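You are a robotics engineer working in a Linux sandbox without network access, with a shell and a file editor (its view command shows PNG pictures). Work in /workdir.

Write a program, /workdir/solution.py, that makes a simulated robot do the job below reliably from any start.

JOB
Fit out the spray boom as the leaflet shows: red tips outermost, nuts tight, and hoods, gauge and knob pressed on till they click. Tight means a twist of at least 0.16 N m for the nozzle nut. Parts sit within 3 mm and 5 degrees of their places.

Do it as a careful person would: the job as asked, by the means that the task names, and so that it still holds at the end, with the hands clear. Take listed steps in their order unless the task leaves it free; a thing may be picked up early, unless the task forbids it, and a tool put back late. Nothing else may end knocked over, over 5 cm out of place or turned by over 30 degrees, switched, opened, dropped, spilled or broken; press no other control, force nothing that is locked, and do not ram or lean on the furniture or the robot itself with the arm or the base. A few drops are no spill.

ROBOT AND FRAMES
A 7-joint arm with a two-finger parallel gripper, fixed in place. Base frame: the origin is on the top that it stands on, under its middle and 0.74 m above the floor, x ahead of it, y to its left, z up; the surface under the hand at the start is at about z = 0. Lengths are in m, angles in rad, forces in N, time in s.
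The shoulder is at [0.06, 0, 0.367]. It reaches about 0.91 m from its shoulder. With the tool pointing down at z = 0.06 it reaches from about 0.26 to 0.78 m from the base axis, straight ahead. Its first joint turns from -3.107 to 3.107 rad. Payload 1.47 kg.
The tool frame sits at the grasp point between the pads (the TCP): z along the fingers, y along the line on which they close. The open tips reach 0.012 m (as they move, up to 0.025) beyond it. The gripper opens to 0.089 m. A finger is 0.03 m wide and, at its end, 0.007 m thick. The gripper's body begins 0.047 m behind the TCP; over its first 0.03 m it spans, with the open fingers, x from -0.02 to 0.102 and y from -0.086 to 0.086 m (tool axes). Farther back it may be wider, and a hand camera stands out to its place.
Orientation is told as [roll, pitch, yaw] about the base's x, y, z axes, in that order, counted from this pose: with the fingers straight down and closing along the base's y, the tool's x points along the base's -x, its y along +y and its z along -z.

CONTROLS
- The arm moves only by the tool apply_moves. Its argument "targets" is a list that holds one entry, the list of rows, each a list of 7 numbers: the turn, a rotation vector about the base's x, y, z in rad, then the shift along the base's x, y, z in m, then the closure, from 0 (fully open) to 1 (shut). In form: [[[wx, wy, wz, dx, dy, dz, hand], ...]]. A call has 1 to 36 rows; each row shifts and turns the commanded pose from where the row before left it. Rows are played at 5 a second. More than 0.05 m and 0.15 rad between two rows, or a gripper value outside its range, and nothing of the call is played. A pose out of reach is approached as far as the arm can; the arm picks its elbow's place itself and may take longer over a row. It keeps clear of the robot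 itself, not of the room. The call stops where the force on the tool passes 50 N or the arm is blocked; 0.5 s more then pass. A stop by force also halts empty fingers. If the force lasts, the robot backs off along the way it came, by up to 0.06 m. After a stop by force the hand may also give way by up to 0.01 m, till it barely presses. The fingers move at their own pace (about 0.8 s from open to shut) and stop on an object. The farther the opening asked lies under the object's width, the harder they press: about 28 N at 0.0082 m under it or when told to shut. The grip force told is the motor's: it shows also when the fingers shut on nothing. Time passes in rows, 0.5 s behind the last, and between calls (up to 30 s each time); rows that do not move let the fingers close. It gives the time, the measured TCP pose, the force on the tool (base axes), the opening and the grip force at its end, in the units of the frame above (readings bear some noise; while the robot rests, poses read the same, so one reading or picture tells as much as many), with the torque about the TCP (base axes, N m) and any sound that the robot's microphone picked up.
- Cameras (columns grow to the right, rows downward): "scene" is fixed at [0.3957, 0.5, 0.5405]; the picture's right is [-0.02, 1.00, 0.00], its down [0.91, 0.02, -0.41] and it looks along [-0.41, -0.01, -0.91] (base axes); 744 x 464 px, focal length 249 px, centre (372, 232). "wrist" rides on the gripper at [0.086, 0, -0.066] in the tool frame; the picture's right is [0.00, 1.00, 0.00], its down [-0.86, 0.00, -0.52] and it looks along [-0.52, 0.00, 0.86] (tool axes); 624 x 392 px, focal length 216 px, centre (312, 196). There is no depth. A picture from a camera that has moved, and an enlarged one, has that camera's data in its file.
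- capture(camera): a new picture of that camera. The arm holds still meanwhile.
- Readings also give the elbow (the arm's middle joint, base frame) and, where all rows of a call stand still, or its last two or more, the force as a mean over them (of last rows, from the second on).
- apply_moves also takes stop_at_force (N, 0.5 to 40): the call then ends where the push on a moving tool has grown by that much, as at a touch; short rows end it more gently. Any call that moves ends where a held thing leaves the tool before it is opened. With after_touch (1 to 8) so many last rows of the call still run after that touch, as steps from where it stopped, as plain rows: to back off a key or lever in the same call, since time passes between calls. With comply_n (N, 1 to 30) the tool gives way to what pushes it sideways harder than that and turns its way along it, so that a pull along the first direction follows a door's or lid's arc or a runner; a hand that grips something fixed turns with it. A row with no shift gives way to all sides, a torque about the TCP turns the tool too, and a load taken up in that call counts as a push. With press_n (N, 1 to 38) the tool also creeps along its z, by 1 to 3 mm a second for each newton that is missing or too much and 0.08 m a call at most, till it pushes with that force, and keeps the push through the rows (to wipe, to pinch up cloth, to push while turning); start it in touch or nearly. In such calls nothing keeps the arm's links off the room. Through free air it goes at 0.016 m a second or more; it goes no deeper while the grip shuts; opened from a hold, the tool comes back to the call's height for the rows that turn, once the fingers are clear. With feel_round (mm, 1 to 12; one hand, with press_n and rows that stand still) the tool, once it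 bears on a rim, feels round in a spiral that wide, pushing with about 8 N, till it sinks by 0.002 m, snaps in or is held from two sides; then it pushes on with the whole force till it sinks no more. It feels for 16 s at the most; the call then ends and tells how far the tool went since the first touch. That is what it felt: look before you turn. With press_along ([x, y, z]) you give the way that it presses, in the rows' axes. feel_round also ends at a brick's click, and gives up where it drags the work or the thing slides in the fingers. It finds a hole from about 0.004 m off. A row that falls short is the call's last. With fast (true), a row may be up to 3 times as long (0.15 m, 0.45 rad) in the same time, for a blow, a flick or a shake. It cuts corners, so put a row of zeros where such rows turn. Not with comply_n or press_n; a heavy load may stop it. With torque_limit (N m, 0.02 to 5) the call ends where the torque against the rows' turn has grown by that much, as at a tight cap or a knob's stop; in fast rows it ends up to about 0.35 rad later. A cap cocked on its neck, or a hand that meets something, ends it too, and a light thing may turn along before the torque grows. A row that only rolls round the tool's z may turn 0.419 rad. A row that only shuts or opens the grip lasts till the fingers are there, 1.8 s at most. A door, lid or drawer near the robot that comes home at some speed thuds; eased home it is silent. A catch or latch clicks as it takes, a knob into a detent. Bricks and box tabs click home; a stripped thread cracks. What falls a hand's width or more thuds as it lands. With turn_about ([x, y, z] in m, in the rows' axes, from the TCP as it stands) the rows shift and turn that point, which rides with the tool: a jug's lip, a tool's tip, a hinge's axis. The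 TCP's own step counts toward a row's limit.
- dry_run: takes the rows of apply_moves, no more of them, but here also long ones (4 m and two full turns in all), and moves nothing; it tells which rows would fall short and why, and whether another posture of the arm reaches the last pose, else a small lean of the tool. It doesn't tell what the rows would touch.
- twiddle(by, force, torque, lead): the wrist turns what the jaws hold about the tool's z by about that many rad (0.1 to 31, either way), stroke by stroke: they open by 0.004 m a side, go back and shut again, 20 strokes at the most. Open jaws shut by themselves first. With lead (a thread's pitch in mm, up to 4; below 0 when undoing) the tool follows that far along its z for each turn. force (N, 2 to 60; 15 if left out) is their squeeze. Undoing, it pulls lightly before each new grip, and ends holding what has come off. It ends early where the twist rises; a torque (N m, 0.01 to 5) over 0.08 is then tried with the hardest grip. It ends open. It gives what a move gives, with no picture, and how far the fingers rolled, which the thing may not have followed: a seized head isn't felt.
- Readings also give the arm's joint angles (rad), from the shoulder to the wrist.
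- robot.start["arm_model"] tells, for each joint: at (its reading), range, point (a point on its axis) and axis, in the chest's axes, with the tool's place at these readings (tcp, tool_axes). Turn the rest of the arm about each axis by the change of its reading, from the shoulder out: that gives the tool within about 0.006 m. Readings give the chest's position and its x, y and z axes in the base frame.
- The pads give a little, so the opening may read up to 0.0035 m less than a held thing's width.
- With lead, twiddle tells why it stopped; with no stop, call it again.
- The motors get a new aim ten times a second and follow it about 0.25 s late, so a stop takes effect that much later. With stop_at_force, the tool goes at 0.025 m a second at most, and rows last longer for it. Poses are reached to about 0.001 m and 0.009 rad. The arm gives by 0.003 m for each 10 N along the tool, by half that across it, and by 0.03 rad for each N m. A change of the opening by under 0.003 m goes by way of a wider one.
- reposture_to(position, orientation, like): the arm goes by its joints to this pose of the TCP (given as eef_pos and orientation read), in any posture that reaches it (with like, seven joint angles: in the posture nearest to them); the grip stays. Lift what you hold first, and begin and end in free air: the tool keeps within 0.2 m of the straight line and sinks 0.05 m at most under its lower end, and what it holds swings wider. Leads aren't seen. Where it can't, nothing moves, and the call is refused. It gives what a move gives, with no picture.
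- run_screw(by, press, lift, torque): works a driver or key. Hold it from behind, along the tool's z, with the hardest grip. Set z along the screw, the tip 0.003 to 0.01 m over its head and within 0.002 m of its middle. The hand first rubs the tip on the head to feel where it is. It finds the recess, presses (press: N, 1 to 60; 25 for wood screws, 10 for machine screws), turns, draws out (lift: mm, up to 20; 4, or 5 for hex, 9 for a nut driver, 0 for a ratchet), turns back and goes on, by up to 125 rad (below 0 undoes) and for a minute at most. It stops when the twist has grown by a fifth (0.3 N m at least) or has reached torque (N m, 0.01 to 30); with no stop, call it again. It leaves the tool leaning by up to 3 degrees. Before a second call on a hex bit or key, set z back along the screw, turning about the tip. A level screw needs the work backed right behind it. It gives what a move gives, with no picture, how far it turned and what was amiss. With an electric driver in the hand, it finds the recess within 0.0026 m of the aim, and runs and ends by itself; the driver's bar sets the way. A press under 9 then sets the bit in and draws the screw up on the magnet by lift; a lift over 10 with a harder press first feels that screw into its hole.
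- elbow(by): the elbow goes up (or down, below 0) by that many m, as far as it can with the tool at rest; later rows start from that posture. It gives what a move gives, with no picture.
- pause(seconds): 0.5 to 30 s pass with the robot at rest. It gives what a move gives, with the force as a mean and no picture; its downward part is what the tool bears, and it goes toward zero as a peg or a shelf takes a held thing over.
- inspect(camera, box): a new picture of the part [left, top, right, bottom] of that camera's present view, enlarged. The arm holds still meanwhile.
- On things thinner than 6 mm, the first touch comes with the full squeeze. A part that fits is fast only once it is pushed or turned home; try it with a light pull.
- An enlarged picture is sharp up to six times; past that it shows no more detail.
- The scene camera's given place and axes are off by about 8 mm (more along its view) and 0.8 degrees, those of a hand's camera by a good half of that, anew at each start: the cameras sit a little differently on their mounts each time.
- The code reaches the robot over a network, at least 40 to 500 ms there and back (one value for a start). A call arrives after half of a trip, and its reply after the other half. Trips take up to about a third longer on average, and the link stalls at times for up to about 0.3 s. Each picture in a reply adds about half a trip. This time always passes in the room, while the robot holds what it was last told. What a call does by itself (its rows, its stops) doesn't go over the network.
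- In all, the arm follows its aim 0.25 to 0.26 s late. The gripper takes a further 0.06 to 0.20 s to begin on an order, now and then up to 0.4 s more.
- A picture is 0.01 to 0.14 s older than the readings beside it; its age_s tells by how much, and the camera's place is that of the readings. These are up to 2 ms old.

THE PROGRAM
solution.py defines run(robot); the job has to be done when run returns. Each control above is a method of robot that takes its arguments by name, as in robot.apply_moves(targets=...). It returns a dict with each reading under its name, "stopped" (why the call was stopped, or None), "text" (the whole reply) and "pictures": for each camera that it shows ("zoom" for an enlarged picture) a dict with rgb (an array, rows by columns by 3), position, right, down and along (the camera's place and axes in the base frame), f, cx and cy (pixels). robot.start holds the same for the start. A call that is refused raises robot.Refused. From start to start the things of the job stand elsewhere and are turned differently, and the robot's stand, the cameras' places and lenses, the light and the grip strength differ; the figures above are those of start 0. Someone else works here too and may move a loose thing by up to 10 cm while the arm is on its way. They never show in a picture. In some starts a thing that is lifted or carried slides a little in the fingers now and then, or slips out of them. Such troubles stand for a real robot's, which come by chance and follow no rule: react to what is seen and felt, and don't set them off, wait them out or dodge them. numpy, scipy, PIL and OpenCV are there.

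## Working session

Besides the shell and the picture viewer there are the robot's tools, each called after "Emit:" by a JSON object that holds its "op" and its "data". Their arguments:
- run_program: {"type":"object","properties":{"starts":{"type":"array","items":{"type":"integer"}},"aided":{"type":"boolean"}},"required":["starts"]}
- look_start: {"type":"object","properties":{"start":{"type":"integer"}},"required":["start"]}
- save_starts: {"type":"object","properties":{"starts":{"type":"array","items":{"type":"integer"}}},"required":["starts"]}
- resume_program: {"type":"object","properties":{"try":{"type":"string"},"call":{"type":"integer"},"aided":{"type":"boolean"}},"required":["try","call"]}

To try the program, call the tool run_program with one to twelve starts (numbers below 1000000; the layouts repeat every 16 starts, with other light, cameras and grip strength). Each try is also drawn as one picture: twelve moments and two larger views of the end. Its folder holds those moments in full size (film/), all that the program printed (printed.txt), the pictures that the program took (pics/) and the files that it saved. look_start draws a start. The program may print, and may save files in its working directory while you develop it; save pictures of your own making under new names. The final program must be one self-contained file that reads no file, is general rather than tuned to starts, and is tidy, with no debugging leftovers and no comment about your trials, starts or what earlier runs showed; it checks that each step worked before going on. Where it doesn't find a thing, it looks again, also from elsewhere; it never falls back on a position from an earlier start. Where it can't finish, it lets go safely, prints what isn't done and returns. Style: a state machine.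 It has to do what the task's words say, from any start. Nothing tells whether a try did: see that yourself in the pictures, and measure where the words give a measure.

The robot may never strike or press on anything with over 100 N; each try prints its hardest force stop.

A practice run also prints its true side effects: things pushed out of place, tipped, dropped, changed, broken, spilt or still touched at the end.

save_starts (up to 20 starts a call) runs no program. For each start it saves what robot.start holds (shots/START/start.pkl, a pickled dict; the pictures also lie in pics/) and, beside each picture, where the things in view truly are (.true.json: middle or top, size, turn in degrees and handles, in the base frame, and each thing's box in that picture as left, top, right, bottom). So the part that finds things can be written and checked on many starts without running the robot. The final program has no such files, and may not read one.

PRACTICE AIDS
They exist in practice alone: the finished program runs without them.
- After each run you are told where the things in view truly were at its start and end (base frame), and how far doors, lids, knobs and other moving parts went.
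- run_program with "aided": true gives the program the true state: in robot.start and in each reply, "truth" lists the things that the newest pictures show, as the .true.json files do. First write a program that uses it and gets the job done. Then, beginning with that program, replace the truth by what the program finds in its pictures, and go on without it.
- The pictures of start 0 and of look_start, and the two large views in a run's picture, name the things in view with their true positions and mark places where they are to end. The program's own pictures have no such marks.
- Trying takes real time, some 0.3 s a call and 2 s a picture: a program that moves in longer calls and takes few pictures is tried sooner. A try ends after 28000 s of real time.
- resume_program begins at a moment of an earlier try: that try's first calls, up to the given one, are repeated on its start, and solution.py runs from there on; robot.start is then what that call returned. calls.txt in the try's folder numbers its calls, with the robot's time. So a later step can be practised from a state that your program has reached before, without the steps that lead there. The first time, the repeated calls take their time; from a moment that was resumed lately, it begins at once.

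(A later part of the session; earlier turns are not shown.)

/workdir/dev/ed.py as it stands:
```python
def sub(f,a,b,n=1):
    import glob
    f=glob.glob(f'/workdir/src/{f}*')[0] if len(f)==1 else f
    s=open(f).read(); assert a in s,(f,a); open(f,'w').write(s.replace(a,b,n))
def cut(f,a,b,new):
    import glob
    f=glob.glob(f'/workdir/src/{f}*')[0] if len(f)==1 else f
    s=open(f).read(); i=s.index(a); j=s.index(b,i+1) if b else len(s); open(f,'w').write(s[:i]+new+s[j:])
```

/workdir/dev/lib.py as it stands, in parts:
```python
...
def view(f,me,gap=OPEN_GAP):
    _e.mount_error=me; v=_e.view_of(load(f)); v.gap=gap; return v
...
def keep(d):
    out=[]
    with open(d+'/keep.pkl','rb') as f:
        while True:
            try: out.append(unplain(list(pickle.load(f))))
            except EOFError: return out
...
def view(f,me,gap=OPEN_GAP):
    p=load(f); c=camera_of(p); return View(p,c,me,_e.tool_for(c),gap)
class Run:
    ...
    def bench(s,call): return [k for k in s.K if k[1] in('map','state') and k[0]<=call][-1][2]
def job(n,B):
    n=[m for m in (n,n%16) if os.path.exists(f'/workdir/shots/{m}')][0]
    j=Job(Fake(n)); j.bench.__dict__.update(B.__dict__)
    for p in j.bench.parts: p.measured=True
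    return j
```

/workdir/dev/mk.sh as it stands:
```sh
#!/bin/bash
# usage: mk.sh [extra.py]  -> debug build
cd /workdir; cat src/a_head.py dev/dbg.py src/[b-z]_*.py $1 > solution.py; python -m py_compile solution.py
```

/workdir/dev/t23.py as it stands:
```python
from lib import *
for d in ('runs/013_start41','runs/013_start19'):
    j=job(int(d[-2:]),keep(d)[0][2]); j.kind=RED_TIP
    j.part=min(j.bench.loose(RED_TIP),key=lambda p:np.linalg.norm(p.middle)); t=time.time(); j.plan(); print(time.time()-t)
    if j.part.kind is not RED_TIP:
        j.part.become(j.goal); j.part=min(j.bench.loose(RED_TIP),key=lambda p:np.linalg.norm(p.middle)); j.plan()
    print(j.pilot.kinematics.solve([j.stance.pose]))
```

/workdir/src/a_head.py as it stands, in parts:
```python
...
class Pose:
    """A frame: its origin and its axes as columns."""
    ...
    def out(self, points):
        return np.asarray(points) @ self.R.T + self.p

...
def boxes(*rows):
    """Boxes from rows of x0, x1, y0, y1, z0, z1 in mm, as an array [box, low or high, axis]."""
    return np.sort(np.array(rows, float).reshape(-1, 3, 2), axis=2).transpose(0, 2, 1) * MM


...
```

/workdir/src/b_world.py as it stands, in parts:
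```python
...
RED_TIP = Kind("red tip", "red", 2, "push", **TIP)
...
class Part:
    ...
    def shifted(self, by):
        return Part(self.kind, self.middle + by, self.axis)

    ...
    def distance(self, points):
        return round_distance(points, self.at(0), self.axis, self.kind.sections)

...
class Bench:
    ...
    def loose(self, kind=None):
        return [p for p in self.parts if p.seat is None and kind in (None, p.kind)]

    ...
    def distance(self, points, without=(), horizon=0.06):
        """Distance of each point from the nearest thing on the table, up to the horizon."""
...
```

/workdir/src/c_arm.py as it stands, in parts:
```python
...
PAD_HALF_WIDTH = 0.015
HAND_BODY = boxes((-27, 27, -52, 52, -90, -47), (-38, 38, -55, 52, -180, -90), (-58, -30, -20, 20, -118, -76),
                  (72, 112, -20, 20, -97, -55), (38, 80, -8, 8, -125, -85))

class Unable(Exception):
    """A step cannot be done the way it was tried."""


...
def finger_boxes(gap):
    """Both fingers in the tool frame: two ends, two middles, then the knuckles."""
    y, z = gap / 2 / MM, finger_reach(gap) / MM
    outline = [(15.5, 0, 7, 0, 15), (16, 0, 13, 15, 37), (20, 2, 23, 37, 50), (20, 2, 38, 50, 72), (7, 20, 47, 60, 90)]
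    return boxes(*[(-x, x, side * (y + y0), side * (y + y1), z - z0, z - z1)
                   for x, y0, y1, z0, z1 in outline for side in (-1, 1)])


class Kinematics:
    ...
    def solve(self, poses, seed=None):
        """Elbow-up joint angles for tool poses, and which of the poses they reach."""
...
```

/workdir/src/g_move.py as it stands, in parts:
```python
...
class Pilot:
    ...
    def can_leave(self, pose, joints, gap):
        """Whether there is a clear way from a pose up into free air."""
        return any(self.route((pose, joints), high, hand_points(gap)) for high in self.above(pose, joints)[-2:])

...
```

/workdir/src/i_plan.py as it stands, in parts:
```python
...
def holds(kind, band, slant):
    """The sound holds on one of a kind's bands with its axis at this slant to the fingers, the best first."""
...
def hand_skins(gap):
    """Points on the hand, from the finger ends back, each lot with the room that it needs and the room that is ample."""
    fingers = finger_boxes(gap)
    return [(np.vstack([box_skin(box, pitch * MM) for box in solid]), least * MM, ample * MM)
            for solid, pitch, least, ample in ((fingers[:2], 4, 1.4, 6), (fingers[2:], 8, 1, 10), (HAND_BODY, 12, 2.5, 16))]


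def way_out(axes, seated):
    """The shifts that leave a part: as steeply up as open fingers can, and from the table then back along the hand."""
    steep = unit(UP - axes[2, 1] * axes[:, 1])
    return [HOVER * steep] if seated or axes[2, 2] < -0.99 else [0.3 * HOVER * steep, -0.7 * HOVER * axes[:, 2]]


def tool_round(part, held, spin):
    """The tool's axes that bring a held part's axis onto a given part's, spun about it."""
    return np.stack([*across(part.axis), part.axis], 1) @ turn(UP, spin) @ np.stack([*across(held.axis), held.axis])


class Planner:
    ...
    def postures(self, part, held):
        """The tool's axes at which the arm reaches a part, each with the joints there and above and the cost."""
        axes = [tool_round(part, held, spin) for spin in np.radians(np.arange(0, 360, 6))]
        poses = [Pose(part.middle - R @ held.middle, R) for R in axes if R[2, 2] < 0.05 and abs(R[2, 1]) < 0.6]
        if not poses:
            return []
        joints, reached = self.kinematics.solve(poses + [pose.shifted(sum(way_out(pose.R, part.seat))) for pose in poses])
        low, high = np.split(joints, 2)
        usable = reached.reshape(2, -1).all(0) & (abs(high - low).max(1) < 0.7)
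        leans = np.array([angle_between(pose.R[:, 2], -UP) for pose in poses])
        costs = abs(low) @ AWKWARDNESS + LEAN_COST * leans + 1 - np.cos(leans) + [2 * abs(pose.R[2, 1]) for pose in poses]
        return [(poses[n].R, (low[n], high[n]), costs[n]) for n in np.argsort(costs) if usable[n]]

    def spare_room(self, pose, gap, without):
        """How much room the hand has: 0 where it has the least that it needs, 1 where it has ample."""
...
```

```bash
cd /workdir; cat > dev/t24.py <<'E'
from lib import *
d='runs/013_start41'
j=job(41,keep(d)[0][2]); B=j.bench; P=j.planner; pil=j.pilot
p=min(B.loose(RED_TIP),key=lambda p:np.linalg.norm(p.middle))
if len(sys.argv)>1: B.parts=[x for x in B.parts if x.seat or x is p]
for slant in np.radians([-48,-42,-36,-30,-24,24,30,36,42,48]):
    H=holds(RED_TIP,0,slant)
    for spin in np.radians(np.arange(0,360,3)):
        R=tool_round(p,H[0].part,spin); best=[]
        for h in H:
            pose=Pose(p.middle-R@h.part.middle,R)
            rooms=[min(B.distance(pose.out(s),[p]).min(),pose.out(s)[:,2].min()) for s,m,_ in hand_skins(.018)]
            if min(rooms)<-.012: break
            sk=np.vstack([s for s,m,_ in hand_skins(.018)]); dd=B.distance(pose.out(sk),[p]); w=sk[dd.argmin()]
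            best.append((min(rooms),np.array(rooms)*1e3,w*1e3,pose.out(w),h.cost,pose))
        if not best: continue
        b=max(best,key=lambda b:b[0])
        if b[0]>0:
            way=way_out(R,None); pose=b[-1]
            q,ok=pil.kinematics.solve([b[-1],b[-1].shifted(sum(way))])
            if q[0,3]<3.2: print(round(np.degrees(slant)),round(np.degrees(np.arctan2(-R[1,2],-R[0,2]))),b[1].round(1),b[2].round(),b[3].round(3),round(b[4],1),ok,q[0].round(2),np.round([P.spare_room(pose.shifted(s),.018,[p]) for s in (way[0]/2,way[0],sum(way))],2),pil.can_leave(pose.shifted(sum(way)),q[1],.018))
E
python dev/t24.py; echo; python dev/t24.py 1; ls runs/00[1-9]*/pics | head -120 | grep -v json | tr '\n' ' '
```

```text
-36 27 [7.8 0.6 2.2] [ 20.  40. -25.] [ 0.206 -0.083  0.046] 1.8 [ True  True] [-0.06  0.31 -0.09  2.94 -0.68  0.53  0.08] [0.11 0.16 1.  ] True
-36 30 [7.8 0.3 3.8] [-20. -47. -25.] [ 0.135 -0.021  0.069] 1.8 [ True  True] [-0.04  0.31 -0.09  2.95 -0.73  0.52  0.09] [-0.08 -0.08  1.  ] True
-36 33 [4.3 1.8 0.3] [112.  20. -55.] [ 0.278 -0.008  0.012] 1.5 [ True  True] [ 0.01  0.33 -0.1   2.94 -0.75  0.51  0.1 ] [0.11 0.11 1.  ] True
-36 36 [4.3 0.4 0.3] [112.  20. -55.] [ 0.275 -0.001  0.012] 1.5 [ True  True] [ 0.03  0.33 -0.1   2.94 -0.79  0.51  0.12] [-0.16 -0.16  1.  ] True
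-36 39 [0.8 3.6 2.3] [ 27.  52. -47.] [ 0.238 -0.063  0.052] 1.8 [ True  True] [ 0.08  0.35 -0.11  2.93 -0.82  0.5   0.13] [-0.01 -0.01  1.  ] True
-36 42 [0.8 1.6 0.5] [-27. -52. -47.] [ 0.135 -0.01   0.084] 1.8 [ True  True] [ 0.1   0.35 -0.11  2.94 -0.87  0.5   0.15] [-0.29 -0.29  1.  ] True
-30 -18 [0.2 2.  0.3] [ 72. -20. -55.] [ 0.264 -0.082  0.041] 1.9 [ True  True] [-0.46  0.32 -0.04  2.91 -0.19  0.44  0.01] [-0.08  0.22  1.  ] True
-30 27 [5.7 1.8 3.1] [ 20.  40. -25.] [ 0.207 -0.082  0.047] 1.5 [ True  True] [-0.15  0.27 -0.1   2.99 -0.85  0.42  0.14] [0.11 0.11 1.  ] True
-30 30 [2.7 2.8 1.9] [ 27.  52. -58.] [ 0.238 -0.076  0.069] 1.7 [ True  True] [-0.1   0.29 -0.11  2.98 -0.87  0.41  0.15] [0.19 0.26 1.  ] True
-30 33 [2.7 2.8 2.6] [ 27.  52. -58.] [ 0.238 -0.071  0.069] 1.7 [ True  True] [-0.09  0.29 -0.11  2.98 -0.93  0.41  0.17] [0.04 0.06 1.  ] True
-30 36 [2.3 2.  0.1] [-27. -52. -47.] [ 0.135 -0.013  0.086] 1.6 [ True  True] [-0.08  0.29 -0.11  2.99 -0.99  0.41  0.19] [-0.22 -0.22  1.  ] True
-24 -21 [2.8 6.3 1.9] [ 72. -20. -55.] [ 0.26  -0.087  0.053] 1.9 [ True  True] [-0.49  0.25 -0.06  3.   -0.2   0.31  0.02] [0.21 0.26 1.  ] True
-24 -18 [2.8 3.9 1.9] [ 72. -20. -55.] [ 0.261 -0.081  0.053] 1.9 [ True  True] [-0.47  0.25 -0.07  3.   -0.25  0.31  0.03] [0.07 0.14 1.  ] True
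-24 -15 [2.8 1.9 1.9] [ 72. -20. -55.] [ 0.261 -0.075  0.053] 1.9 [ True  True] [-0.44  0.25 -0.08  3.   -0.29  0.3   0.03] [0.06 0.14 1.  ] True
-24 -12 [2.8 1.9 1.8] [ 72. -10. -55.] [ 0.259 -0.079  0.053] 1.9 [ True  True] [-0.42  0.25 -0.09  3.   -0.33  0.3   0.04] [-0.05  0.03  1.  ] True
-24 -9 [2.8 2.4 1.9] [ 72. -10. -55.] [ 0.26  -0.073  0.053] 1.9 [ True  True] [-0.4   0.25 -0.1   3.   -0.38  0.3   0.05] [-0.01  0.06  1.  ] True
-24 -6 [2.8 1.  1.4] [ 20.  18. -19.] [ 0.195 -0.089  0.041] 1.9 [ True  True] [-0.37  0.25 -0.11  3.01 -0.43  0.3   0.06] [-0.08 -0.01  1.  ] True
-24 -3 [2.8 1.5 1.9] [ 20.  18. -19.] [ 0.196 -0.087  0.041] 1.9 [ True  True] [-0.35  0.25 -0.12  3.01 -0.48  0.3   0.07] [-0.01  0.06  1.  ] True
-24 0 [2.8 0.8 1.9] [ 20.  25. -19.] [ 0.197 -0.091  0.041] 1.9 [ True  True] [-0.34  0.25 -0.12  3.01 -0.54  0.3   0.08] [-0.04  0.04  1.  ] True
-24 9 [4.8 0.9 1.6] [ 20.  32. -19.] [ 0.197 -0.091  0.043] 1.7 [ True  True] [-0.32  0.24 -0.13  3.02 -0.74  0.31  0.14] [-0.05  0.11  1.  ] True
-24 12 [7.2 3.2 2.4] [ 72.  20. -55.] [ 0.252 -0.065  0.057] 1.5 [ True False] [-0.35  0.22 -0.11  3.04 -0.84  0.32  0.17] [-0.01  0.28  1.  ] True
-24 15 [6.3 2.6 3.2] [ 20.  32. -19.] [ 0.194 -0.088  0.044] 1.2 [ True False] [-0.35  0.23 -0.11  3.04 -0.91  0.32  0.2 ] [0.33 0.4  1.  ] True
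-24 18 [6.3 3.3 3.2] [112.  10. -55.] [ 0.282 -0.034  0.04 ] 1.2 [ True False] [-0.35  0.23 -0.11  3.04 -0.96  0.32  0.21] [0.13 0.23 1.  ] True
-24 21 [4.8 1.9 1.6] [112.  10. -55.] [ 0.286 -0.025  0.039] 1.7 [ True False] [-0.3   0.24 -0.11  3.02 -0.97  0.32  0.21] [0.22 0.39 1.  ] True
-24 24 [4.8 3.3 1.6] [112.  20. -55.] [ 0.288 -0.027  0.039] 1.7 [ True False] [-0.29  0.24 -0.11  3.02 -1.03  0.32  0.23] [0.14 0.21 1.  ] True
-24 27 [3.9 2.4 1.4] [-27. -52. -47.] [ 0.136 -0.015  0.087] 1.5 [ True False] [-0.29  0.25 -0.1   3.02 -1.1   0.33  0.26] [-0.08 -0.01  1.  ] True
-24 30 [0.5 2.6 2.2] [-27. -52. -47.] [ 0.137 -0.014  0.084] 1.4 [ True False] [-0.25  0.28 -0.11  3.01 -1.15  0.32  0.29] [-0.03 -0.03  1.  ] True
24 9 [7.4 4.7 0.6] [ 72.  20. -55.] [ 0.109 -0.053  0.116] 1.2 [False False] [-0.4   0.22 -0.11  3.05 -0.84  0.31 -2.96] [-0.14 -0.14 -0.14] True
24 12 [9.7 3.3 2.1] [ 82.  20. -87.] [ 0.113 -0.054  0.151] 1.7 [False False] [-0.4   0.2  -0.1   3.05 -0.87  0.33 -2.96] [-0.03 -0.03 -0.02] True
24 15 [9.7 0.9 2.1] [ 20.  47. -25.] [ 0.136 -0.022  0.07 ] 1.7 [False False] [-0.39  0.2  -0.1   3.05 -0.93  0.33 -2.95] [-0.05 -0.14  0.1 ] True
24 18 [7.2 3.1 0.9] [ 72.  20. -55.] [ 0.114 -0.057  0.116] 1.5 [False False] [-0.35  0.22 -0.1   3.04 -0.95  0.32 -2.94] [0.16 0.23 0.23] True
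24 21 [7.2 1.5 0.9] [ 72.  20. -55.] [ 0.113 -0.059  0.116] 1.5 [False False] [-0.34  0.22 -0.1   3.04 -1.01  0.33 -2.93] [-0.03  0.05  0.36] True
30 9 [5.3 1.4 0.4] [102.  20. -76.] [ 0.111 -0.052  0.152] 1.4 [False False] [-0.25  0.27 -0.1   2.97 -0.56  0.42 -3.08] [-0.16 -0.16 -0.14] True
30 12 [9.1 3.7 2.2] [ 82.  20. -66.] [ 0.112 -0.054  0.136] 1.4 [False False] [-0.28  0.24 -0.09  3.   -0.66  0.43 -3.05] [-0.06 -0.06 -0.03] True
30 15 [8.7 3.9 3.8] [ 92.  20. -76.] [ 0.113 -0.056  0.15 ] 1.7 [False False] [-0.24  0.25 -0.09  2.99 -0.67  0.43 -3.05] [0.1 0.1 0.1] True
30 18 [8.3 4.1 5.6] [ 20.  47. -25.] [ 0.139 -0.021  0.069] 1.6 [False False] [-0.23  0.25 -0.1   3.   -0.73  0.43 -3.04] [0.18 0.17 0.24] True
30 21 [8.7 2.  4.8] [ 20.  47. -25.] [ 0.137 -0.021  0.07 ] 1.7 [False False] [-0.21  0.25 -0.09  3.   -0.77  0.43 -3.03] [0.03 0.03 0.36] True
30 24 [5.7 1.8 3.8] [-20. -47. -25.] [ 0.209 -0.092  0.047] 1.5 [False False] [-0.17  0.27 -0.1   2.99 -0.8   0.42 -3.02] [0.32 0.38 0.47] True
30 27 [5.7 1.8 3.8] [-20. -47. -25.] [ 0.211 -0.089  0.047] 1.5 [False False] [-0.15  0.27 -0.1   2.99 -0.85  0.42 -3.  ] [0.11 0.11 0.58] True
30 30 [2.7 2.8 1.8] [ 72.  20. -55.] [ 0.127 -0.057  0.116] 1.7 [False False] [-0.1   0.29 -0.11  2.98 -0.87  0.41 -2.99] [0.19 0.26 0.69] True
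30 33 [2.7 2.8 1.4] [ 72.  20. -55.] [ 0.126 -0.058  0.116] 1.7 [False False] [-0.09  0.29 -0.11  2.98 -0.93  0.41 -2.97] [0.04 0.06 0.79] True
30 36 [2.3 2.  0.1] [ 27.  52. -47.] [ 0.135 -0.013  0.086] 1.6 [False False] [-0.08  0.29 -0.11  2.99 -0.99  0.41 -2.95] [-0.22 -0.22  0.88] True
36 -30 [4.3 3.7 1.6] [112. -10. -55.] [ 0.109 -0.054  0.144] 1.5 [False False] [-0.57  0.35 -0.01  2.84 -0.05  0.58  3.14] [-0.07 -0.07  1.  ] False
36 -27 [4.3 4.5 0.7] [112.   0. -55.] [ 0.113 -0.047  0.144] 1.5 [False False] [-0.54  0.35 -0.01  2.84 -0.08  0.58  3.14] [-0.13 -0.13  1.  ] False
36 -24 [0.4 0.6 1.7] [-20.  11. -32.] [ 0.206 -0.079  0.044] 1.6 [False False] [-0.51  0.38 -0.02  2.82 -0.1   0.57  3.14] [0.11 0.11 1.  ] False
36 -21 [0.8 2.5 1.1] [-49.  20. -76.] [ 0.255 -0.085  0.063] 1.8 [False False] [-0.48  0.37 -0.02  2.82 -0.13  0.57  3.14] [0.08 0.08 1.  ] False
36 9 [12.5  6.5  0.4] [ 92.  20. -55.] [ 0.11  -0.052  0.14 ] 2.1 [False False] [-0.23  0.29 -0.07  2.93 -0.47  0.56 -3.12] [-0.15 -0.15  0.01] True
36 12 [9.9 4.  2.2] [ 92.  20. -55.] [ 0.111 -0.054  0.138] 1.7 [False False] [-0.19  0.3  -0.07  2.92 -0.5   0.55 -3.11] [-0.02 -0.02  0.1 ] True
36 15 [11.3  4.4  3.9] [102.  20. -76.] [ 0.112 -0.056  0.162] 1.7 [False False] [-0.18  0.29 -0.08  2.94 -0.55  0.54 -3.1 ] [0.1 0.1 0.1] True
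36 18 [10.8  3.6  5.6] [-20. -40. -25.] [ 0.199 -0.093  0.049] 2.0 [False False] [-0.14  0.29 -0.08  2.93 -0.57  0.54 -3.1 ] [0.23 0.23 0.24] True
36 21 [10.8  3.6  7.2] [-20. -40. -25.] [ 0.2   -0.09   0.049] 2.0 [False False] [-0.12  0.29 -0.08  2.94 -0.61  0.54 -3.09] [0.11 0.11 0.35] True
36 24 [10.8  1.4  6. ] [ 20.  47. -25.] [ 0.136 -0.021  0.072] 2.0 [False False] [-0.1   0.29 -0.08  2.95 -0.66  0.54 -3.08] [-0.05 -0.05  0.48] True
36 27 [7.8 0.6 6.2] [-20. -47. -25.] [ 0.209 -0.089  0.046] 1.8 [False False] [-0.06  0.31 -0.09  2.94 -0.68  0.53 -3.07] [0.19 0.19 0.59] True
36 30 [7.8 0.3 4.1] [ 20.  47. -25.] [ 0.135 -0.021  0.069] 1.8 [False False] [-0.04  0.31 -0.09  2.95 -0.73  0.52 -3.05] [-0.08 -0.08  0.69] True
36 33 [3.5 1.  1.1] [-12. -47. -25.] [ 0.209 -0.084  0.046] 1.3 [False False] [ 0.01  0.34 -0.11  2.93 -0.76  0.51 -3.04] [0.06 0.06 0.8 ] True
36 36 [3.5 1.1 2. ] [-12. -47. -25.] [ 0.21  -0.081  0.046] 1.3 [False False] [ 0.03  0.34 -0.11  2.94 -0.8   0.51 -3.02] [-0.21 -0.21  0.88] True
36 39 [0.8 3.6 2.3] [-27. -52. -47.] [ 0.238 -0.063  0.052] 1.8 [False False] [ 0.08  0.35 -0.11  2.93 -0.82  0.5  -3.01] [-0.01 -0.01  1.  ] True
36 42 [0.8 1.6 0.5] [ 27.  52. -47.] [ 0.135 -0.01   0.084] 1.8 [False False] [ 0.1   0.35 -0.11  2.94 -0.87  0.5  -2.99] [-0.29 -0.29  1.  ] True
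42 -30 [9.9 1.9 4.6] [ 20. -47. -25.] [ 0.137 -0.112  0.071] 1.9 [False False] [-0.57  0.39 -0.01  2.77 -0.05  0.71  3.14] [0.09 0.09 1.  ] False
42 -27 [9.9 4.3 5.4] [ 20. -47. -25.] [ 0.139 -0.113  0.071] 1.9 [False False] [-0.54  0.39 -0.01  2.77 -0.07  0.71  3.14] [0.23 0.23 1.  ] False
42 -24 [9.9 6.8 0.3] [-49.  20. -76.] [ 0.247 -0.087  0.063] 1.9 [False False] [-0.5   0.39 -0.02  2.78 -0.1   0.71  3.14] [0.07 0.17 1.  ] False
42 12 [11.9  1.7  0.8] [-49. -20. -76.] [ 0.247 -0.066  0.065] 2.0 [False False] [-0.14  0.36 -0.06  2.84 -0.41  0.66 -3.13] [0.03 0.03 1.  ] True
42 15 [10.1  1.6  3.8] [-20. -33. -25.] [ 0.195 -0.088  0.044] 1.5 [False False] [-0.11  0.37 -0.07  2.85 -0.45  0.65 -3.12] [0.1 0.1 1. ] True
42 18 [10.1  1.3  5.7] [-20. -40. -25.] [ 0.198 -0.093  0.044] 1.5 [False False] [-0.08  0.37 -0.07  2.86 -0.48  0.64 -3.12] [0.24 0.24 0.98] True
42 21 [11.9  1.1  7.3] [-20. -40. -25.] [ 0.201 -0.09   0.046] 2.0 [False False] [-0.05  0.36 -0.07  2.86 -0.51  0.65 -3.12] [0.36 0.13 1.  ] True
42 24 [11.9  1.1  7.3] [-20. -47. -25.] [ 0.205 -0.094  0.046] 2.0 [False False] [-0.02  0.36 -0.08  2.87 -0.54  0.64 -3.11] [0.21 0.06 1.  ] True
42 27 [11.9  1.1  6.2] [-20. -47. -25.] [ 0.206 -0.091  0.046] 2.0 [False False] [ 0.    0.36 -0.08  2.88 -0.58  0.64 -3.1 ] [0.04 0.04 0.99] True
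48 -33 [10.4  1.6  0.6] [-27.  40. -68.] [ 0.238 -0.074  0.064] 1.5 [False False] [-0.6   0.47 -0.    2.68 -0.02  0.82  3.14] [0.07 0.07 1.  ] False
48 -30 [11.1  4.8  1.5] [-27.  40. -68.] [ 0.239 -0.07   0.065] 1.8 [False False] [-0.56  0.47 -0.01  2.68 -0.04  0.83  3.14] [0.27 0.15 1.  ] False
48 -27 [11.7  6.8  2.7] [-58. -10. -76.] [ 0.24  -0.123  0.048] 2.1 [False False] [-0.53  0.47 -0.01  2.68 -0.06  0.83  3.14] [0.26 0.27 1.  ] False
48 33 [11.7  0.1  0.7] [-20. -47. -25.] [ 0.212 -0.083  0.042] 2.1 [False False] [ 0.13  0.44 -0.08  2.81 -0.54  0.73 -3.11] [-0.07  0.08  1.  ] True
48 36 [11.7  0.4  1.1] [ 20.  47. -25.] [ 0.135 -0.019  0.072] 2.1 [False False] [ 0.17  0.44 -0.08  2.82 -0.57  0.72 -3.1 ] [-0.07 -0.07  1.  ] True

-36 27 [7.8 0.6 2.2] [ 20.  40. -25.] [ 0.206 -0.083  0.046] 1.8 [ True  True] [-0.06  0.31 -0.09  2.94 -0.68  0.53  0.08] [0.11 0.16 1.  ] True
-36 30 [7.8 0.3 3.8] [-20. -47. -25.] [ 0.135 -0.021  0.069] 1.8 [ True  True] [-0.04  0.31 -0.09  2.95 -0.73  0.52  0.09] [-0.08 -0.08  1.  ] True
-36 33 [4.3 1.8 0.3] [112.  20. -55.] [ 0.278 -0.008  0.012] 1.5 [ True  True] [ 0.01  0.33 -0.1   2.94 -0.75  0.51  0.1 ] [0.11 0.11 1.  ] True
-36 36 [4.3 0.4 0.3] [112.  20. -55.] [ 0.275 -0.001  0.012] 1.5 [ True  True] [ 0.03  0.33 -0.1   2.94 -0.79  0.51  0.12] [-0.16 -0.16  1.  ] True
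-36 39 [0.8 3.6 2.3] [ 27.  52. -47.] [ 0.238 -0.063  0.052] 1.8 [ True  True] [ 0.08  0.35 -0.11  2.93 -0.82  0.5   0.13] [-0.01 -0.01  1.  ] True
-36 42 [0.8 1.6 0.5] [-27. -52. -47.] [ 0.135 -0.01   0.084] 1.8 [ True  True] [ 0.1   0.35 -0.11  2.94 -0.87  0.5   0.15] [-0.29 -0.29  1.  ] True
-30 -18 [0.2 2.  0.3] [ 72. -20. -55.] [ 0.264 -0.082  0.041] 1.9 [ True  True] [-0.46  0.32 -0.04  2.91 -0.19  0.44  0.01] [-0.08  0.22  1.  ] True
-30 27 [5.7 1.8 3.1] [ 20.  40. -25.] [ 0.207 -0.082  0.047] 1.5 [ True  True] [-0.15  0.27 -0.1   2.99 -0.85  0.42  0.14] [0.11 0.11 1.  ] True
-30 30 [2.7 2.8 1.9] [ 27.  52. -58.] [ 0.238 -0.076  0.069] 1.7 [ True  True] [-0.1   0.29 -0.11  2.98 -0.87  0.41  0.15] [0.19 0.26 1.  ] True
-30 33 [2.7 2.8 2.6] [ 27.  52. -58.] [ 0.238 -0.071  0.069] 1.7 [ True  True] [-0.09  0.29 -0.11  2.98 -0.93  0.41  0.17] [0.04 0.06 1.  ] True
-30 36 [2.3 2.  0.1] [-27. -52. -47.] [ 0.135 -0.013  0.086] 1.6 [ True  True] [-0.08  0.29 -0.11  2.99 -0.99  0.41  0.19] [-0.22 -0.22  1.  ] True
-24 -21 [2.8 6.3 1.9] [ 72. -20. -55.] [ 0.26  -0.087  0.053] 1.9 [ True  True] [-0.49  0.25 -0.06  3.   -0.2   0.31  0.02] [0.21 0.26 1.  ] True
-24 -18 [2.8 3.9 1.9] [ 72. -20. -55.] [ 0.261 -0.081  0.053] 1.9 [ True  True] [-0.47  0.25 -0.07  3.   -0.25  0.31  0.03] [0.07 0.14 1.  ] True
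-24 -15 [2.8 1.9 1.9] [ 72. -20. -55.] [ 0.261 -0.075  0.053] 1.9 [ True  True] [-0.44  0.25 -0.08  3.   -0.29  0.3   0.03] [0.06 0.14 1.  ] True
-24 -12 [2.8 1.9 1.8] [ 72. -10. -55.] [ 0.259 -0.079  0.053] 1.9 [ True  True] [-0.42  0.25 -0.09  3.   -0.33  0.3   0.04] [-0.05  0.03  1.  ] True
-24 -9 [2.8 2.4 1.9] [ 72. -10. -55.] [ 0.26  -0.073  0.053] 1.9 [ True  True] [-0.4   0.25 -0.1   3.   -0.38  0.3   0.05] [-0.01  0.06  1.  ] True
-24 -6 [2.8 1.  1.4] [ 20.  18. -19.] [ 0.195 -0.089  0.041] 1.9 [ True  True] [-0.37  0.25 -0.11  3.01 -0.43  0.3   0.06] [-0.08 -0.01  1.  ] True
-24 -3 [2.8 1.5 1.9] [ 20.  18. -19.] [ 0.196 -0.087  0.041] 1.9 [ True  True] [-0.35  0.25 -0.12  3.01 -0.48  0.3   0.07] [-0.01  0.06  1.  ] True
-24 0 [2.8 0.8 1.9] [ 20.  25. -19.] [ 0.197 -0.091  0.041] 1.9 [ True  True] [-0.34  0.25 -0.12  3.01 -0.54  0.3   0.08] [-0.04  0.04  1.  ] True
-24 9 [4.8 0.9 1.6] [ 20.  32. -19.] [ 0.197 -0.091  0.043] 1.7 [ True  True] [-0.32  0.24 -0.13  3.02 -0.74  0.31  0.14] [-0.05  0.11  1.  ] True
-24 12 [7.2 3.2 2.4] [ 72.  20. -55.] [ 0.252 -0.065  0.057] 1.5 [ True False] [-0.35  0.22 -0.11  3.04 -0.84  0.32  0.17] [-0.01  0.28  1.  ] True
-24 15 [6.3 2.6 3.2] [ 20.  32. -19.] [ 0.194 -0.088  0.044] 1.2 [ True False] [-0.35  0.23 -0.11  3.04 -0.91  0.32  0.2 ] [0.33 0.4  1.  ] True
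-24 18 [6.3 3.3 3.2] [112.  10. -55.] [ 0.282 -0.034  0.04 ] 1.2 [ True False] [-0.35  0.23 -0.11  3.04 -0.96  0.32  0.21] [0.13 0.23 1.  ] True
-24 21 [4.8 1.9 1.6] [112.  10. -55.] [ 0.286 -0.025  0.039] 1.7 [ True False] [-0.3   0.24 -0.11  3.02 -0.97  0.32  0.21] [0.22 0.39 1.  ] True
-24 24 [4.8 3.3 1.6] [112.  20. -55.] [ 0.288 -0.027  0.039] 1.7 [ True False] [-0.29  0.24 -0.11  3.02 -1.03  0.32  0.23] [0.14 0.21 1.  ] True
-24 27 [3.9 2.4 1.4] [-27. -52. -47.] [ 0.136 -0.015  0.087] 1.5 [ True False] [-0.29  0.25 -0.1   3.02 -1.1   0.33  0.26] [-0.08 -0.01  1.  ] True
-24 30 [0.5 2.6 2.2] [-27. -52. -47.] [ 0.137 -0.014  0.084] 1.4 [ True False] [-0.25  0.28 -0.11  3.01 -1.15  0.32  0.29] [-0.03 -0.03  1.  ] True
24 9 [7.4 4.7 0.6] [ 72.  20. -55.] [ 0.109 -0.053  0.116] 1.2 [False False] [-0.4   0.22 -0.11  3.05 -0.84  0.31 -2.96] [-0.14 -0.14 -0.14] True
24 12 [9.7 3.3 2.1] [ 82.  20. -87.] [ 0.113 -0.054  0.151] 1.7 [False False] [-0.4   0.2  -0.1   3.05 -0.87  0.33 -2.96] [-0.03 -0.03 -0.02] True
24 15 [9.7 0.9 2.1] [ 20.  47. -25.] [ 0.136 -0.022  0.07 ] 1.7 [False False] [-0.39  0.2  -0.1   3.05 -0.93  0.33 -2.95] [-0.05 -0.14  0.1 ] True
24 18 [7.2 3.1 0.9] [ 72.  20. -55.] [ 0.114 -0.057  0.116] 1.5 [False False] [-0.35  0.22 -0.1   3.04 -0.95  0.32 -2.94] [0.16 0.23 0.23] True
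24 21 [7.2 1.5 0.9] [ 72.  20. -55.] [ 0.113 -0.059  0.116] 1.5 [False False] [-0.34  0.22 -0.1   3.04 -1.01  0.33 -2.93] [-0.03  0.05  0.36] True
30 9 [5.3 1.4 0.4] [102.  20. -76.] [ 0.111 -0.052  0.152] 1.4 [False False] [-0.25  0.27 -0.1   2.97 -0.56  0.42 -3.08] [-0.16 -0.16 -0.14] True
30 12 [9.1 3.7 2.2] [ 82.  20. -66.] [ 0.112 -0.054  0.136] 1.4 [False False] [-0.28  0.24 -0.09  3.   -0.66  0.43 -3.05] [-0.06 -0.06 -0.03] True
30 15 [8.7 3.9 3.8] [ 92.  20. -76.] [ 0.113 -0.056  0.15 ] 1.7 [False False] [-0.24  0.25 -0.09  2.99 -0.67  0.43 -3.05] [0.1 0.1 0.1] True
30 18 [8.3 4.1 5.6] [ 20.  47. -25.] [ 0.139 -0.021  0.069] 1.6 [False False] [-0.23  0.25 -0.1   3.   -0.73  0.43 -3.04] [0.18 0.17 0.24] True
30 21 [8.7 2.  4.8] [ 20.  47. -25.] [ 0.137 -0.021  0.07 ] 1.7 [False False] [-0.21  0.25 -0.09  3.   -0.77  0.43 -3.03] [0.03 0.03 0.36] True
30 24 [5.7 1.8 3.8] [-20. -47. -25.] [ 0.209 -0.092  0.047] 1.5 [False False] [-0.17  0.27 -0.1   2.99 -0.8   0.42 -3.02] [0.32 0.38 0.47] True
30 27 [5.7 1.8 3.8] [-20. -47. -25.] [ 0.211 -0.089  0.047] 1.5 [False False] [-0.15  0.27 -0.1   2.99 -0.85  0.42 -3.  ] [0.11 0.11 0.58] True
30 30 [2.7 2.8 1.8] [ 72.  20. -55.] [ 0.127 -0.057  0.116] 1.7 [False False] [-0.1   0.29 -0.11  2.98 -0.87  0.41 -2.99] [0.19 0.26 0.69] True
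30 33 [2.7 2.8 1.4] [ 72.  20. -55.] [ 0.126 -0.058  0.116] 1.7 [False False] [-0.09  0.29 -0.11  2.98 -0.93  0.41 -2.97] [0.04 0.06 0.79] True
30 36 [2.3 2.  0.1] [ 27.  52. -47.] [ 0.135 -0.013  0.086] 1.6 [False False] [-0.08  0.29 -0.11  2.99 -0.99  0.41 -2.95] [-0.22 -0.22  0.88] True
36 -30 [4.3 3.7 1.6] [112. -10. -55.] [ 0.109 -0.054  0.144] 1.5 [False False] [-0.57  0.35 -0.01  2.84 -0.05  0.58  3.14] [-0.07 -0.07  1.  ] False
36 -27 [4.3 4.5 0.7] [112.   0. -55.] [ 0.113 -0.047  0.144] 1.5 [False False] [-0.54  0.35 -0.01  2.84 -0.08  0.58  3.14] [-0.13 -0.13  1.  ] False
36 -24 [0.4 0.6 1.7] [-20.  11. -32.] [ 0.206 -0.079  0.044] 1.6 [False False] [-0.51  0.38 -0.02  2.82 -0.1   0.57  3.14] [0.11 0.11 1.  ] False
36 -21 [0.8 2.5 1.1] [-49.  20. -76.] [ 0.255 -0.085  0.063] 1.8 [False False] [-0.48  0.37 -0.02  2.82 -0.13  0.57  3.14] [0.08 0.08 1.  ] False
36 9 [12.5  6.5  0.4] [ 92.  20. -55.] [ 0.11  -0.052  0.14 ] 2.1 [False False] [-0.23  0.29 -0.07  2.93 -0.47  0.56 -3.12] [-0.15 -0.15  0.01] True
36 12 [9.9 4.  2.2] [ 92.  20. -55.] [ 0.111 -0.054  0.138] 1.7 [False False] [-0.19  0.3  -0.07  2.92 -0.5   0.55 -3.11] [-0.02 -0.02  0.1 ] True
36 15 [11.3  4.4  3.9] [102.  20. -76.] [ 0.112 -0.056  0.162] 1.7 [False False] [-0.18  0.29 -0.08  2.94 -0.55  0.54 -3.1 ] [0.1 0.1 0.1] True
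36 18 [10.8  3.6  5.6] [-20. -40. -25.] [ 0.199 -0.093  0.049] 2.0 [False False] [-0.14  0.29 -0.08  2.93 -0.57  0.54 -3.1 ] [0.23 0.23 0.24] True
36 21 [10.8  3.6  7.2] [-20. -40. -25.] [ 0.2   -0.09   0.049] 2.0 [False False] [-0.12  0.29 -0.08  2.94 -0.61  0.54 -3.09] [0.11 0.11 0.35] True
36 24 [10.8  1.4  6. ] [ 20.  47. -25.] [ 0.136 -0.021  0.072] 2.0 [False False] [-0.1   0.29 -0.08  2.95 -0.66  0.54 -3.08] [-0.05 -0.05  0.48] True
36 27 [7.8 0.6 6.2] [-20. -47. -25.] [ 0.209 -0.089  0.046] 1.8 [False False] [-0.06  0.31 -0.09  2.94 -0.68  0.53 -3.07] [0.19 0.19 0.59] True
36 30 [7.8 0.3 4.1] [ 20.  47. -25.] [ 0.135 -0.021  0.069] 1.8 [False False] [-0.04  0.31 -0.09  2.95 -0.73  0.52 -3.05] [-0.08 -0.08  0.69] True
36 33 [3.5 1.  1.1] [-12. -47. -25.] [ 0.209 -0.084  0.046] 1.3 [False False] [ 0.01  0.34 -0.11  2.93 -0.76  0.51 -3.04] [0.06 0.06 0.8 ] True
36 36 [3.5 1.1 2. ] [-12. -47. -25.] [ 0.21  -0.081  0.046] 1.3 [False False] [ 0.03  0.34 -0.11  2.94 -0.8   0.51 -3.02] [-0.21 -0.21  0.88] True
36 39 [0.8 3.6 2.3] [-27. -52. -47.] [ 0.238 -0.063  0.052] 1.8 [False False] [ 0.08  0.35 -0.11  2.93 -0.82  0.5  -3.01] [-0.01 -0.01  1.  ] True
36 42 [0.8 1.6 0.5] [ 27.  52. -47.] [ 0.135 -0.01   0.084] 1.8 [False False] [ 0.1   0.35 -0.11  2.94 -0.87  0.5  -2.99] [-0.29 -0.29  1.  ] True
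42 -30 [9.9 1.9 4.6] [ 20. -47. -25.] [ 0.137 -0.112  0.071] 1.9 [False False] [-0.57  0.39 -0.01  2.77 -0.05  0.71  3.14] [0.09 0.09 1.  ] False
42 -27 [9.9 4.3 5.4] [ 20. -47. -25.] [ 0.139 -0.113  0.071] 1.9 [False False] [-0.54  0.39 -0.01  2.77 -0.07  0.71  3.14] [0.23 0.23 1.  ] False
42 -24 [9.9 6.8 0.3] [-49.  20. -76.] [ 0.247 -0.087  0.063] 1.9 [False False] [-0.5   0.39 -0.02  2.78 -0.1   0.71  3.14] [0.07 0.17 1.  ] False
42 12 [11.9  1.7  0.8] [-49. -20. -76.] [ 0.247 -0.066  0.065] 2.0 [False False] [-0.14  0.36 -0.06  2.84 -0.41  0.66 -3.13] [0.03 0.03 1.  ] True
42 15 [10.1  1.6  3.8] [-20. -33. -25.] [ 0.195 -0.088  0.044] 1.5 [False False] [-0.11  0.37 -0.07  2.85 -0.45  0.65 -3.12] [0.1 0.1 1. ] True
42 18 [10.1  1.3  5.7] [-20. -40. -25.] [ 0.198 -0.093  0.044] 1.5 [False False] [-0.08  0.37 -0.07  2.86 -0.48  0.64 -3.12] [0.24 0.24 0.98] True
42 21 [11.9  1.1  7.3] [-20. -40. -25.] [ 0.201 -0.09   0.046] 2.0 [False False] [-0.05  0.36 -0.07  2.86 -0.51  0.65 -3.12] [0.36 0.13 1.  ] True
42 24 [11.9  1.1  7.3] [-20. -47. -25.] [ 0.205 -0.094  0.046] 2.0 [False False] [-0.02  0.36 -0.08  2.87 -0.54  0.64 -3.11] [0.21 0.06 1.  ] True
42 27 [11.9  1.1  6.2] [-20. -47. -25.] [ 0.206 -0.091  0.046] 2.0 [False False] [ 0.    0.36 -0.08  2.88 -0.58  0.64 -3.1 ] [0.04 0.04 0.99] True
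48 -33 [10.4  1.6  0.6] [-27.  40. -68.] [ 0.238 -0.074  0.064] 1.5 [False False] [-0.6   0.47 -0.    2.68 -0.02  0.82  3.14] [0.07 0.07 1.  ] False
48 -30 [11.1  4.8  1.5] [-27.  40. -68.] [ 0.239 -0.07   0.065] 1.8 [False False] [-0.56  0.47 -0.01  2.68 -0.04  0.83  3.14] [0.27 0.15 1.  ] False
48 -27 [11.7  6.8  2.7] [-58. -10. -76.] [ 0.24  -0.123  0.048] 2.1 [False False] [-0.53  0.47 -0.01  2.68 -0.06  0.83  3.14] [0.26 0.27 1.  ] False
48 33 [11.7  0.1  0.7] [-20. -47. -25.] [ 0.212 -0.083  0.042] 2.1 [False False] [ 0.13  0.44 -0.08  2.81 -0.54  0.73 -3.11] [-0.07  0.08  1.  ] True
48 36 [11.7  0.4  1.1] [ 20.  47. -25.] [ 0.135 -0.019  0.072] 2.1 [False False] [ 0.17  0.44 -0.08  2.82 -0.57  0.72 -3.1 ] [-0.07 -0.07  1.  ] True
runs/004_start0/pics: 000_scene.png 000_wrist.png 002_wrist.png 003_zoom.png 004_zoom.png 005_zoom.png 006_zoom.png 009_wrist.png 011_wrist.png  runs/005_start0/pics: 000_scene.png 000_wrist.png 002_wrist.png 003_zoom.png 004_zoom.png 005_zoom.png 006_zoom.png 010_wrist.png 011_zoom.png 012_zoom.png 013_zoom.png 014_zoom.png 015_zoom.png 019_wrist.png 020_zoom.png 021_zoom.png 022_zoom.png 023_zoom.png 024_zoom.png 025_zoom.png 026_zoom.png  runs/006_start0/pics: 000_scene.png 000_wrist.png 003_wrist.png 007_wrist.png 010_wrist.png 014_wrist.png 017_wrist.png 021_wrist.png 024_wrist.png 028_wrist.png 032_wrist.png 036_wrist.png 039_wrist.png 077_zoom.png 080_zoom.png 084_zoom.png 088_zoom.png  runs/007_start0/pics: 000_scene.png 000_wrist.png 003_wrist.png 004_zoom.png 008_wrist.png 009_zoom.png 012_wrist.png 013_zoom.png 017_wrist.png 
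```

```bash
cd /workdir; cat dev/mont.py | head -9; python dev/mont.py v/a.png 4 0 0.5 runs/005_start0/pics/0{03,04,05,06,11,12,13,14,20,21,22,23}_zoom.png runs/004_start0/pics/00{3,4,5,6}_zoom.png; ls runs/007_*/pics runs/009*/pics | grep -v json | tr '\n' ' '
```

```text
import sys
from PIL import Image
out=sys.argv[1]; cols=int(sys.argv[2]); rot=int(sys.argv[3]); sc=float(sys.argv[4]); fs=sys.argv[5:]
ims=[Image.open(f).convert('RGB').rotate(rot) for f in fs]
ims=[i.resize((int(i.width*sc),int(i.height*sc)),Image.LANCZOS) for i in ims]
w=max(i.width for i in ims);h=max(i.height for i in ims)
W=Image.new('RGB',(w*cols,h*((len(ims)+cols-1)//cols)))
for k,i in enumerate(ims): W.paste(i,((k%cols)*w,(k//cols)*h))
W.save(out)
runs/007_start0/pics: 000_scene.png 000_wrist.png 003_wrist.png 004_zoom.png 008_wrist.png 009_zoom.png 012_wrist.png 013_zoom.png 017_wrist.png 018_zoom.png 021_wrist.png 022_zoom.png 026_wrist.png 027_zoom.png 050_zoom.png 053_zoom.png 055_zoom.png 057_zoom.png  runs/007_start6/pics: 000_scene.png 000_wrist.png 006_zoom.png 012_zoom.png 018_zoom.png 024_zoom.png  runs/009_start0/pics: 082_zoom.png 085_zoom.png 088_zoom.png 
```

View /workdir/v/a.png

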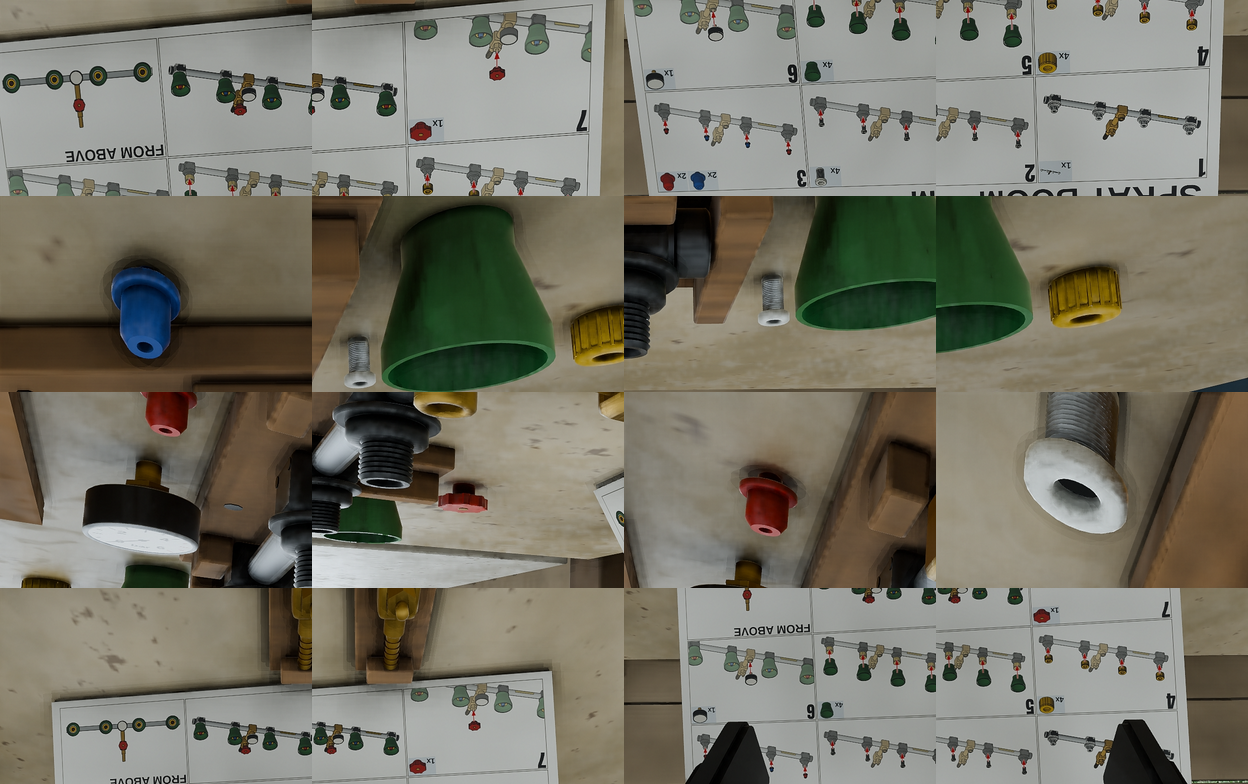

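```bash
cd /workdir; python dev/mont.py v/a.png 3 0 0.8 runs/009_start0/pics/08{2,5,8}_zoom.png runs/007_start0/pics/05{0,3,5}_zoom.png;  tail -12 dev/e6.py | cut -c1-300; ls runs/008_start0/pics | grep -v json| tr '\n' ' '
```

```text
def run(robot):
    a=Arm(robot)
    for tq in (0.25,0.32,0.42):
        r=a.last=robot.twiddle(by=3,force=15,torque=tq,lead=2); print(tq,short(r),list(r.keys())[-6:],r['stopped']); a.sync(); tru(robot,'nut',a.p)
000_scene.png 000_wrist.png 007_zoom.png 014_zoom.png 019_zoom.png 026_zoom.png 035_zoom.png 042_zoom.png 047_zoom.png 054_zoom.png 063_zoom.png 070_zoom.png 073_zoom.png 076_zoom.png 079_zoom.png 088_zoom.png 094_zoom.png 099_zoom.png 107_zoom.png 111_zoom.png 116_zoom.png 124_zoom.png 130_zoom.png 135_zoom.png 
```

View /workdir/v/a.png

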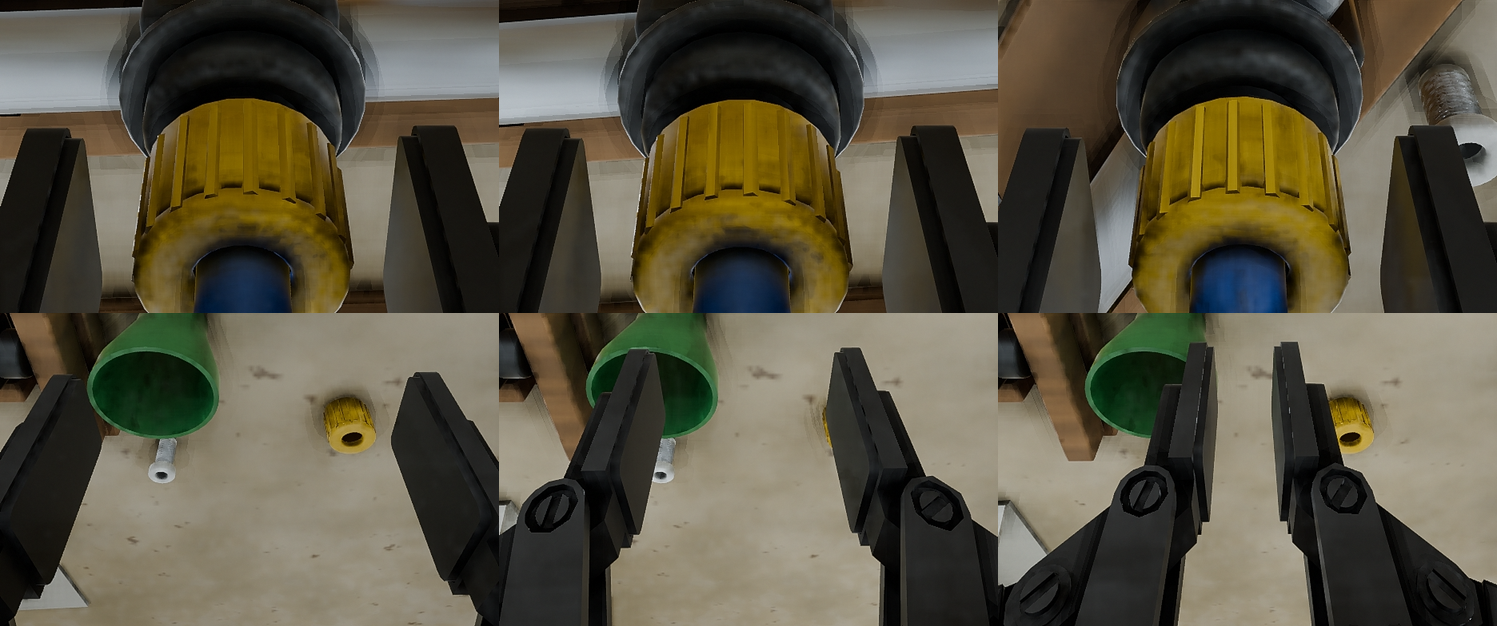

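```bash
cd /workdir/dev && python - <<'E'
from ed import *
cut('c','HAND_BODY =','\n\nclass Unable','''HAND_BODY = boxes((-22, 22, -52, 52, -78, -47), (-28, 28, -52, 52, -90, -78), (-38, 38, -55, 52, -180, -90),
                  (-58, -30, -20, 20, -118, -77), (72, 109, -19, 19, -93, -56), (38, 80, -8, 8, -125, -85))
''')
sub('c','''    outline = [(15.5, 0, 7, 0, 15), (16, 0, 13, 15, 37), (20, 2, 23, 37, 50), (20, 2, 38, 50, 72), (7, 20, 47, 60, 90)]
''','''    outline = [(15.5, 0, 7, 0, 15), (16, 0, 13, 15, 37), (19, 2, 23, 37, 72), (13, 23, 37, 50, 72), (7, 20, 47, 60, 90)]
''')
sub('i','for spin in np.radians(np.arange(0, 360, 6))]','for spin in np.radians(np.arange(0, 360, 4.5))]')
E
cd ..; python dev/t23.py 2>&1| uniq -c | cut -c1-250; dev/mk.sh
```

```text
      1   # plan red tip 4.5423
      1   # PLAN red tip -> nozzle 1 tilt 0->0 slant -30 foot [ 6.1  0.  10.6] hc 1.15 lean 30 play 12 cost 2.63
      1 13.204741716384888
      1 (array([[-0.1529,  0.2768, -0.1074,  2.9893, -0.8622,  0.4163,  0.1487]]), array([ True]))
      1   # plan red tip 3.0365
      1   # PLAN red tip -> nozzle 1 tilt 0->0 slant -24 foot [ 5.   0.  10.2] hc 0.92 lean 24 play 12 cost 1.53
      1 6.705148935317993
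      1 (array([[-0.4921,  0.2473, -0.0984,  2.9928, -1.0724,  0.3437,  0.1836]]), array([ True]))
```

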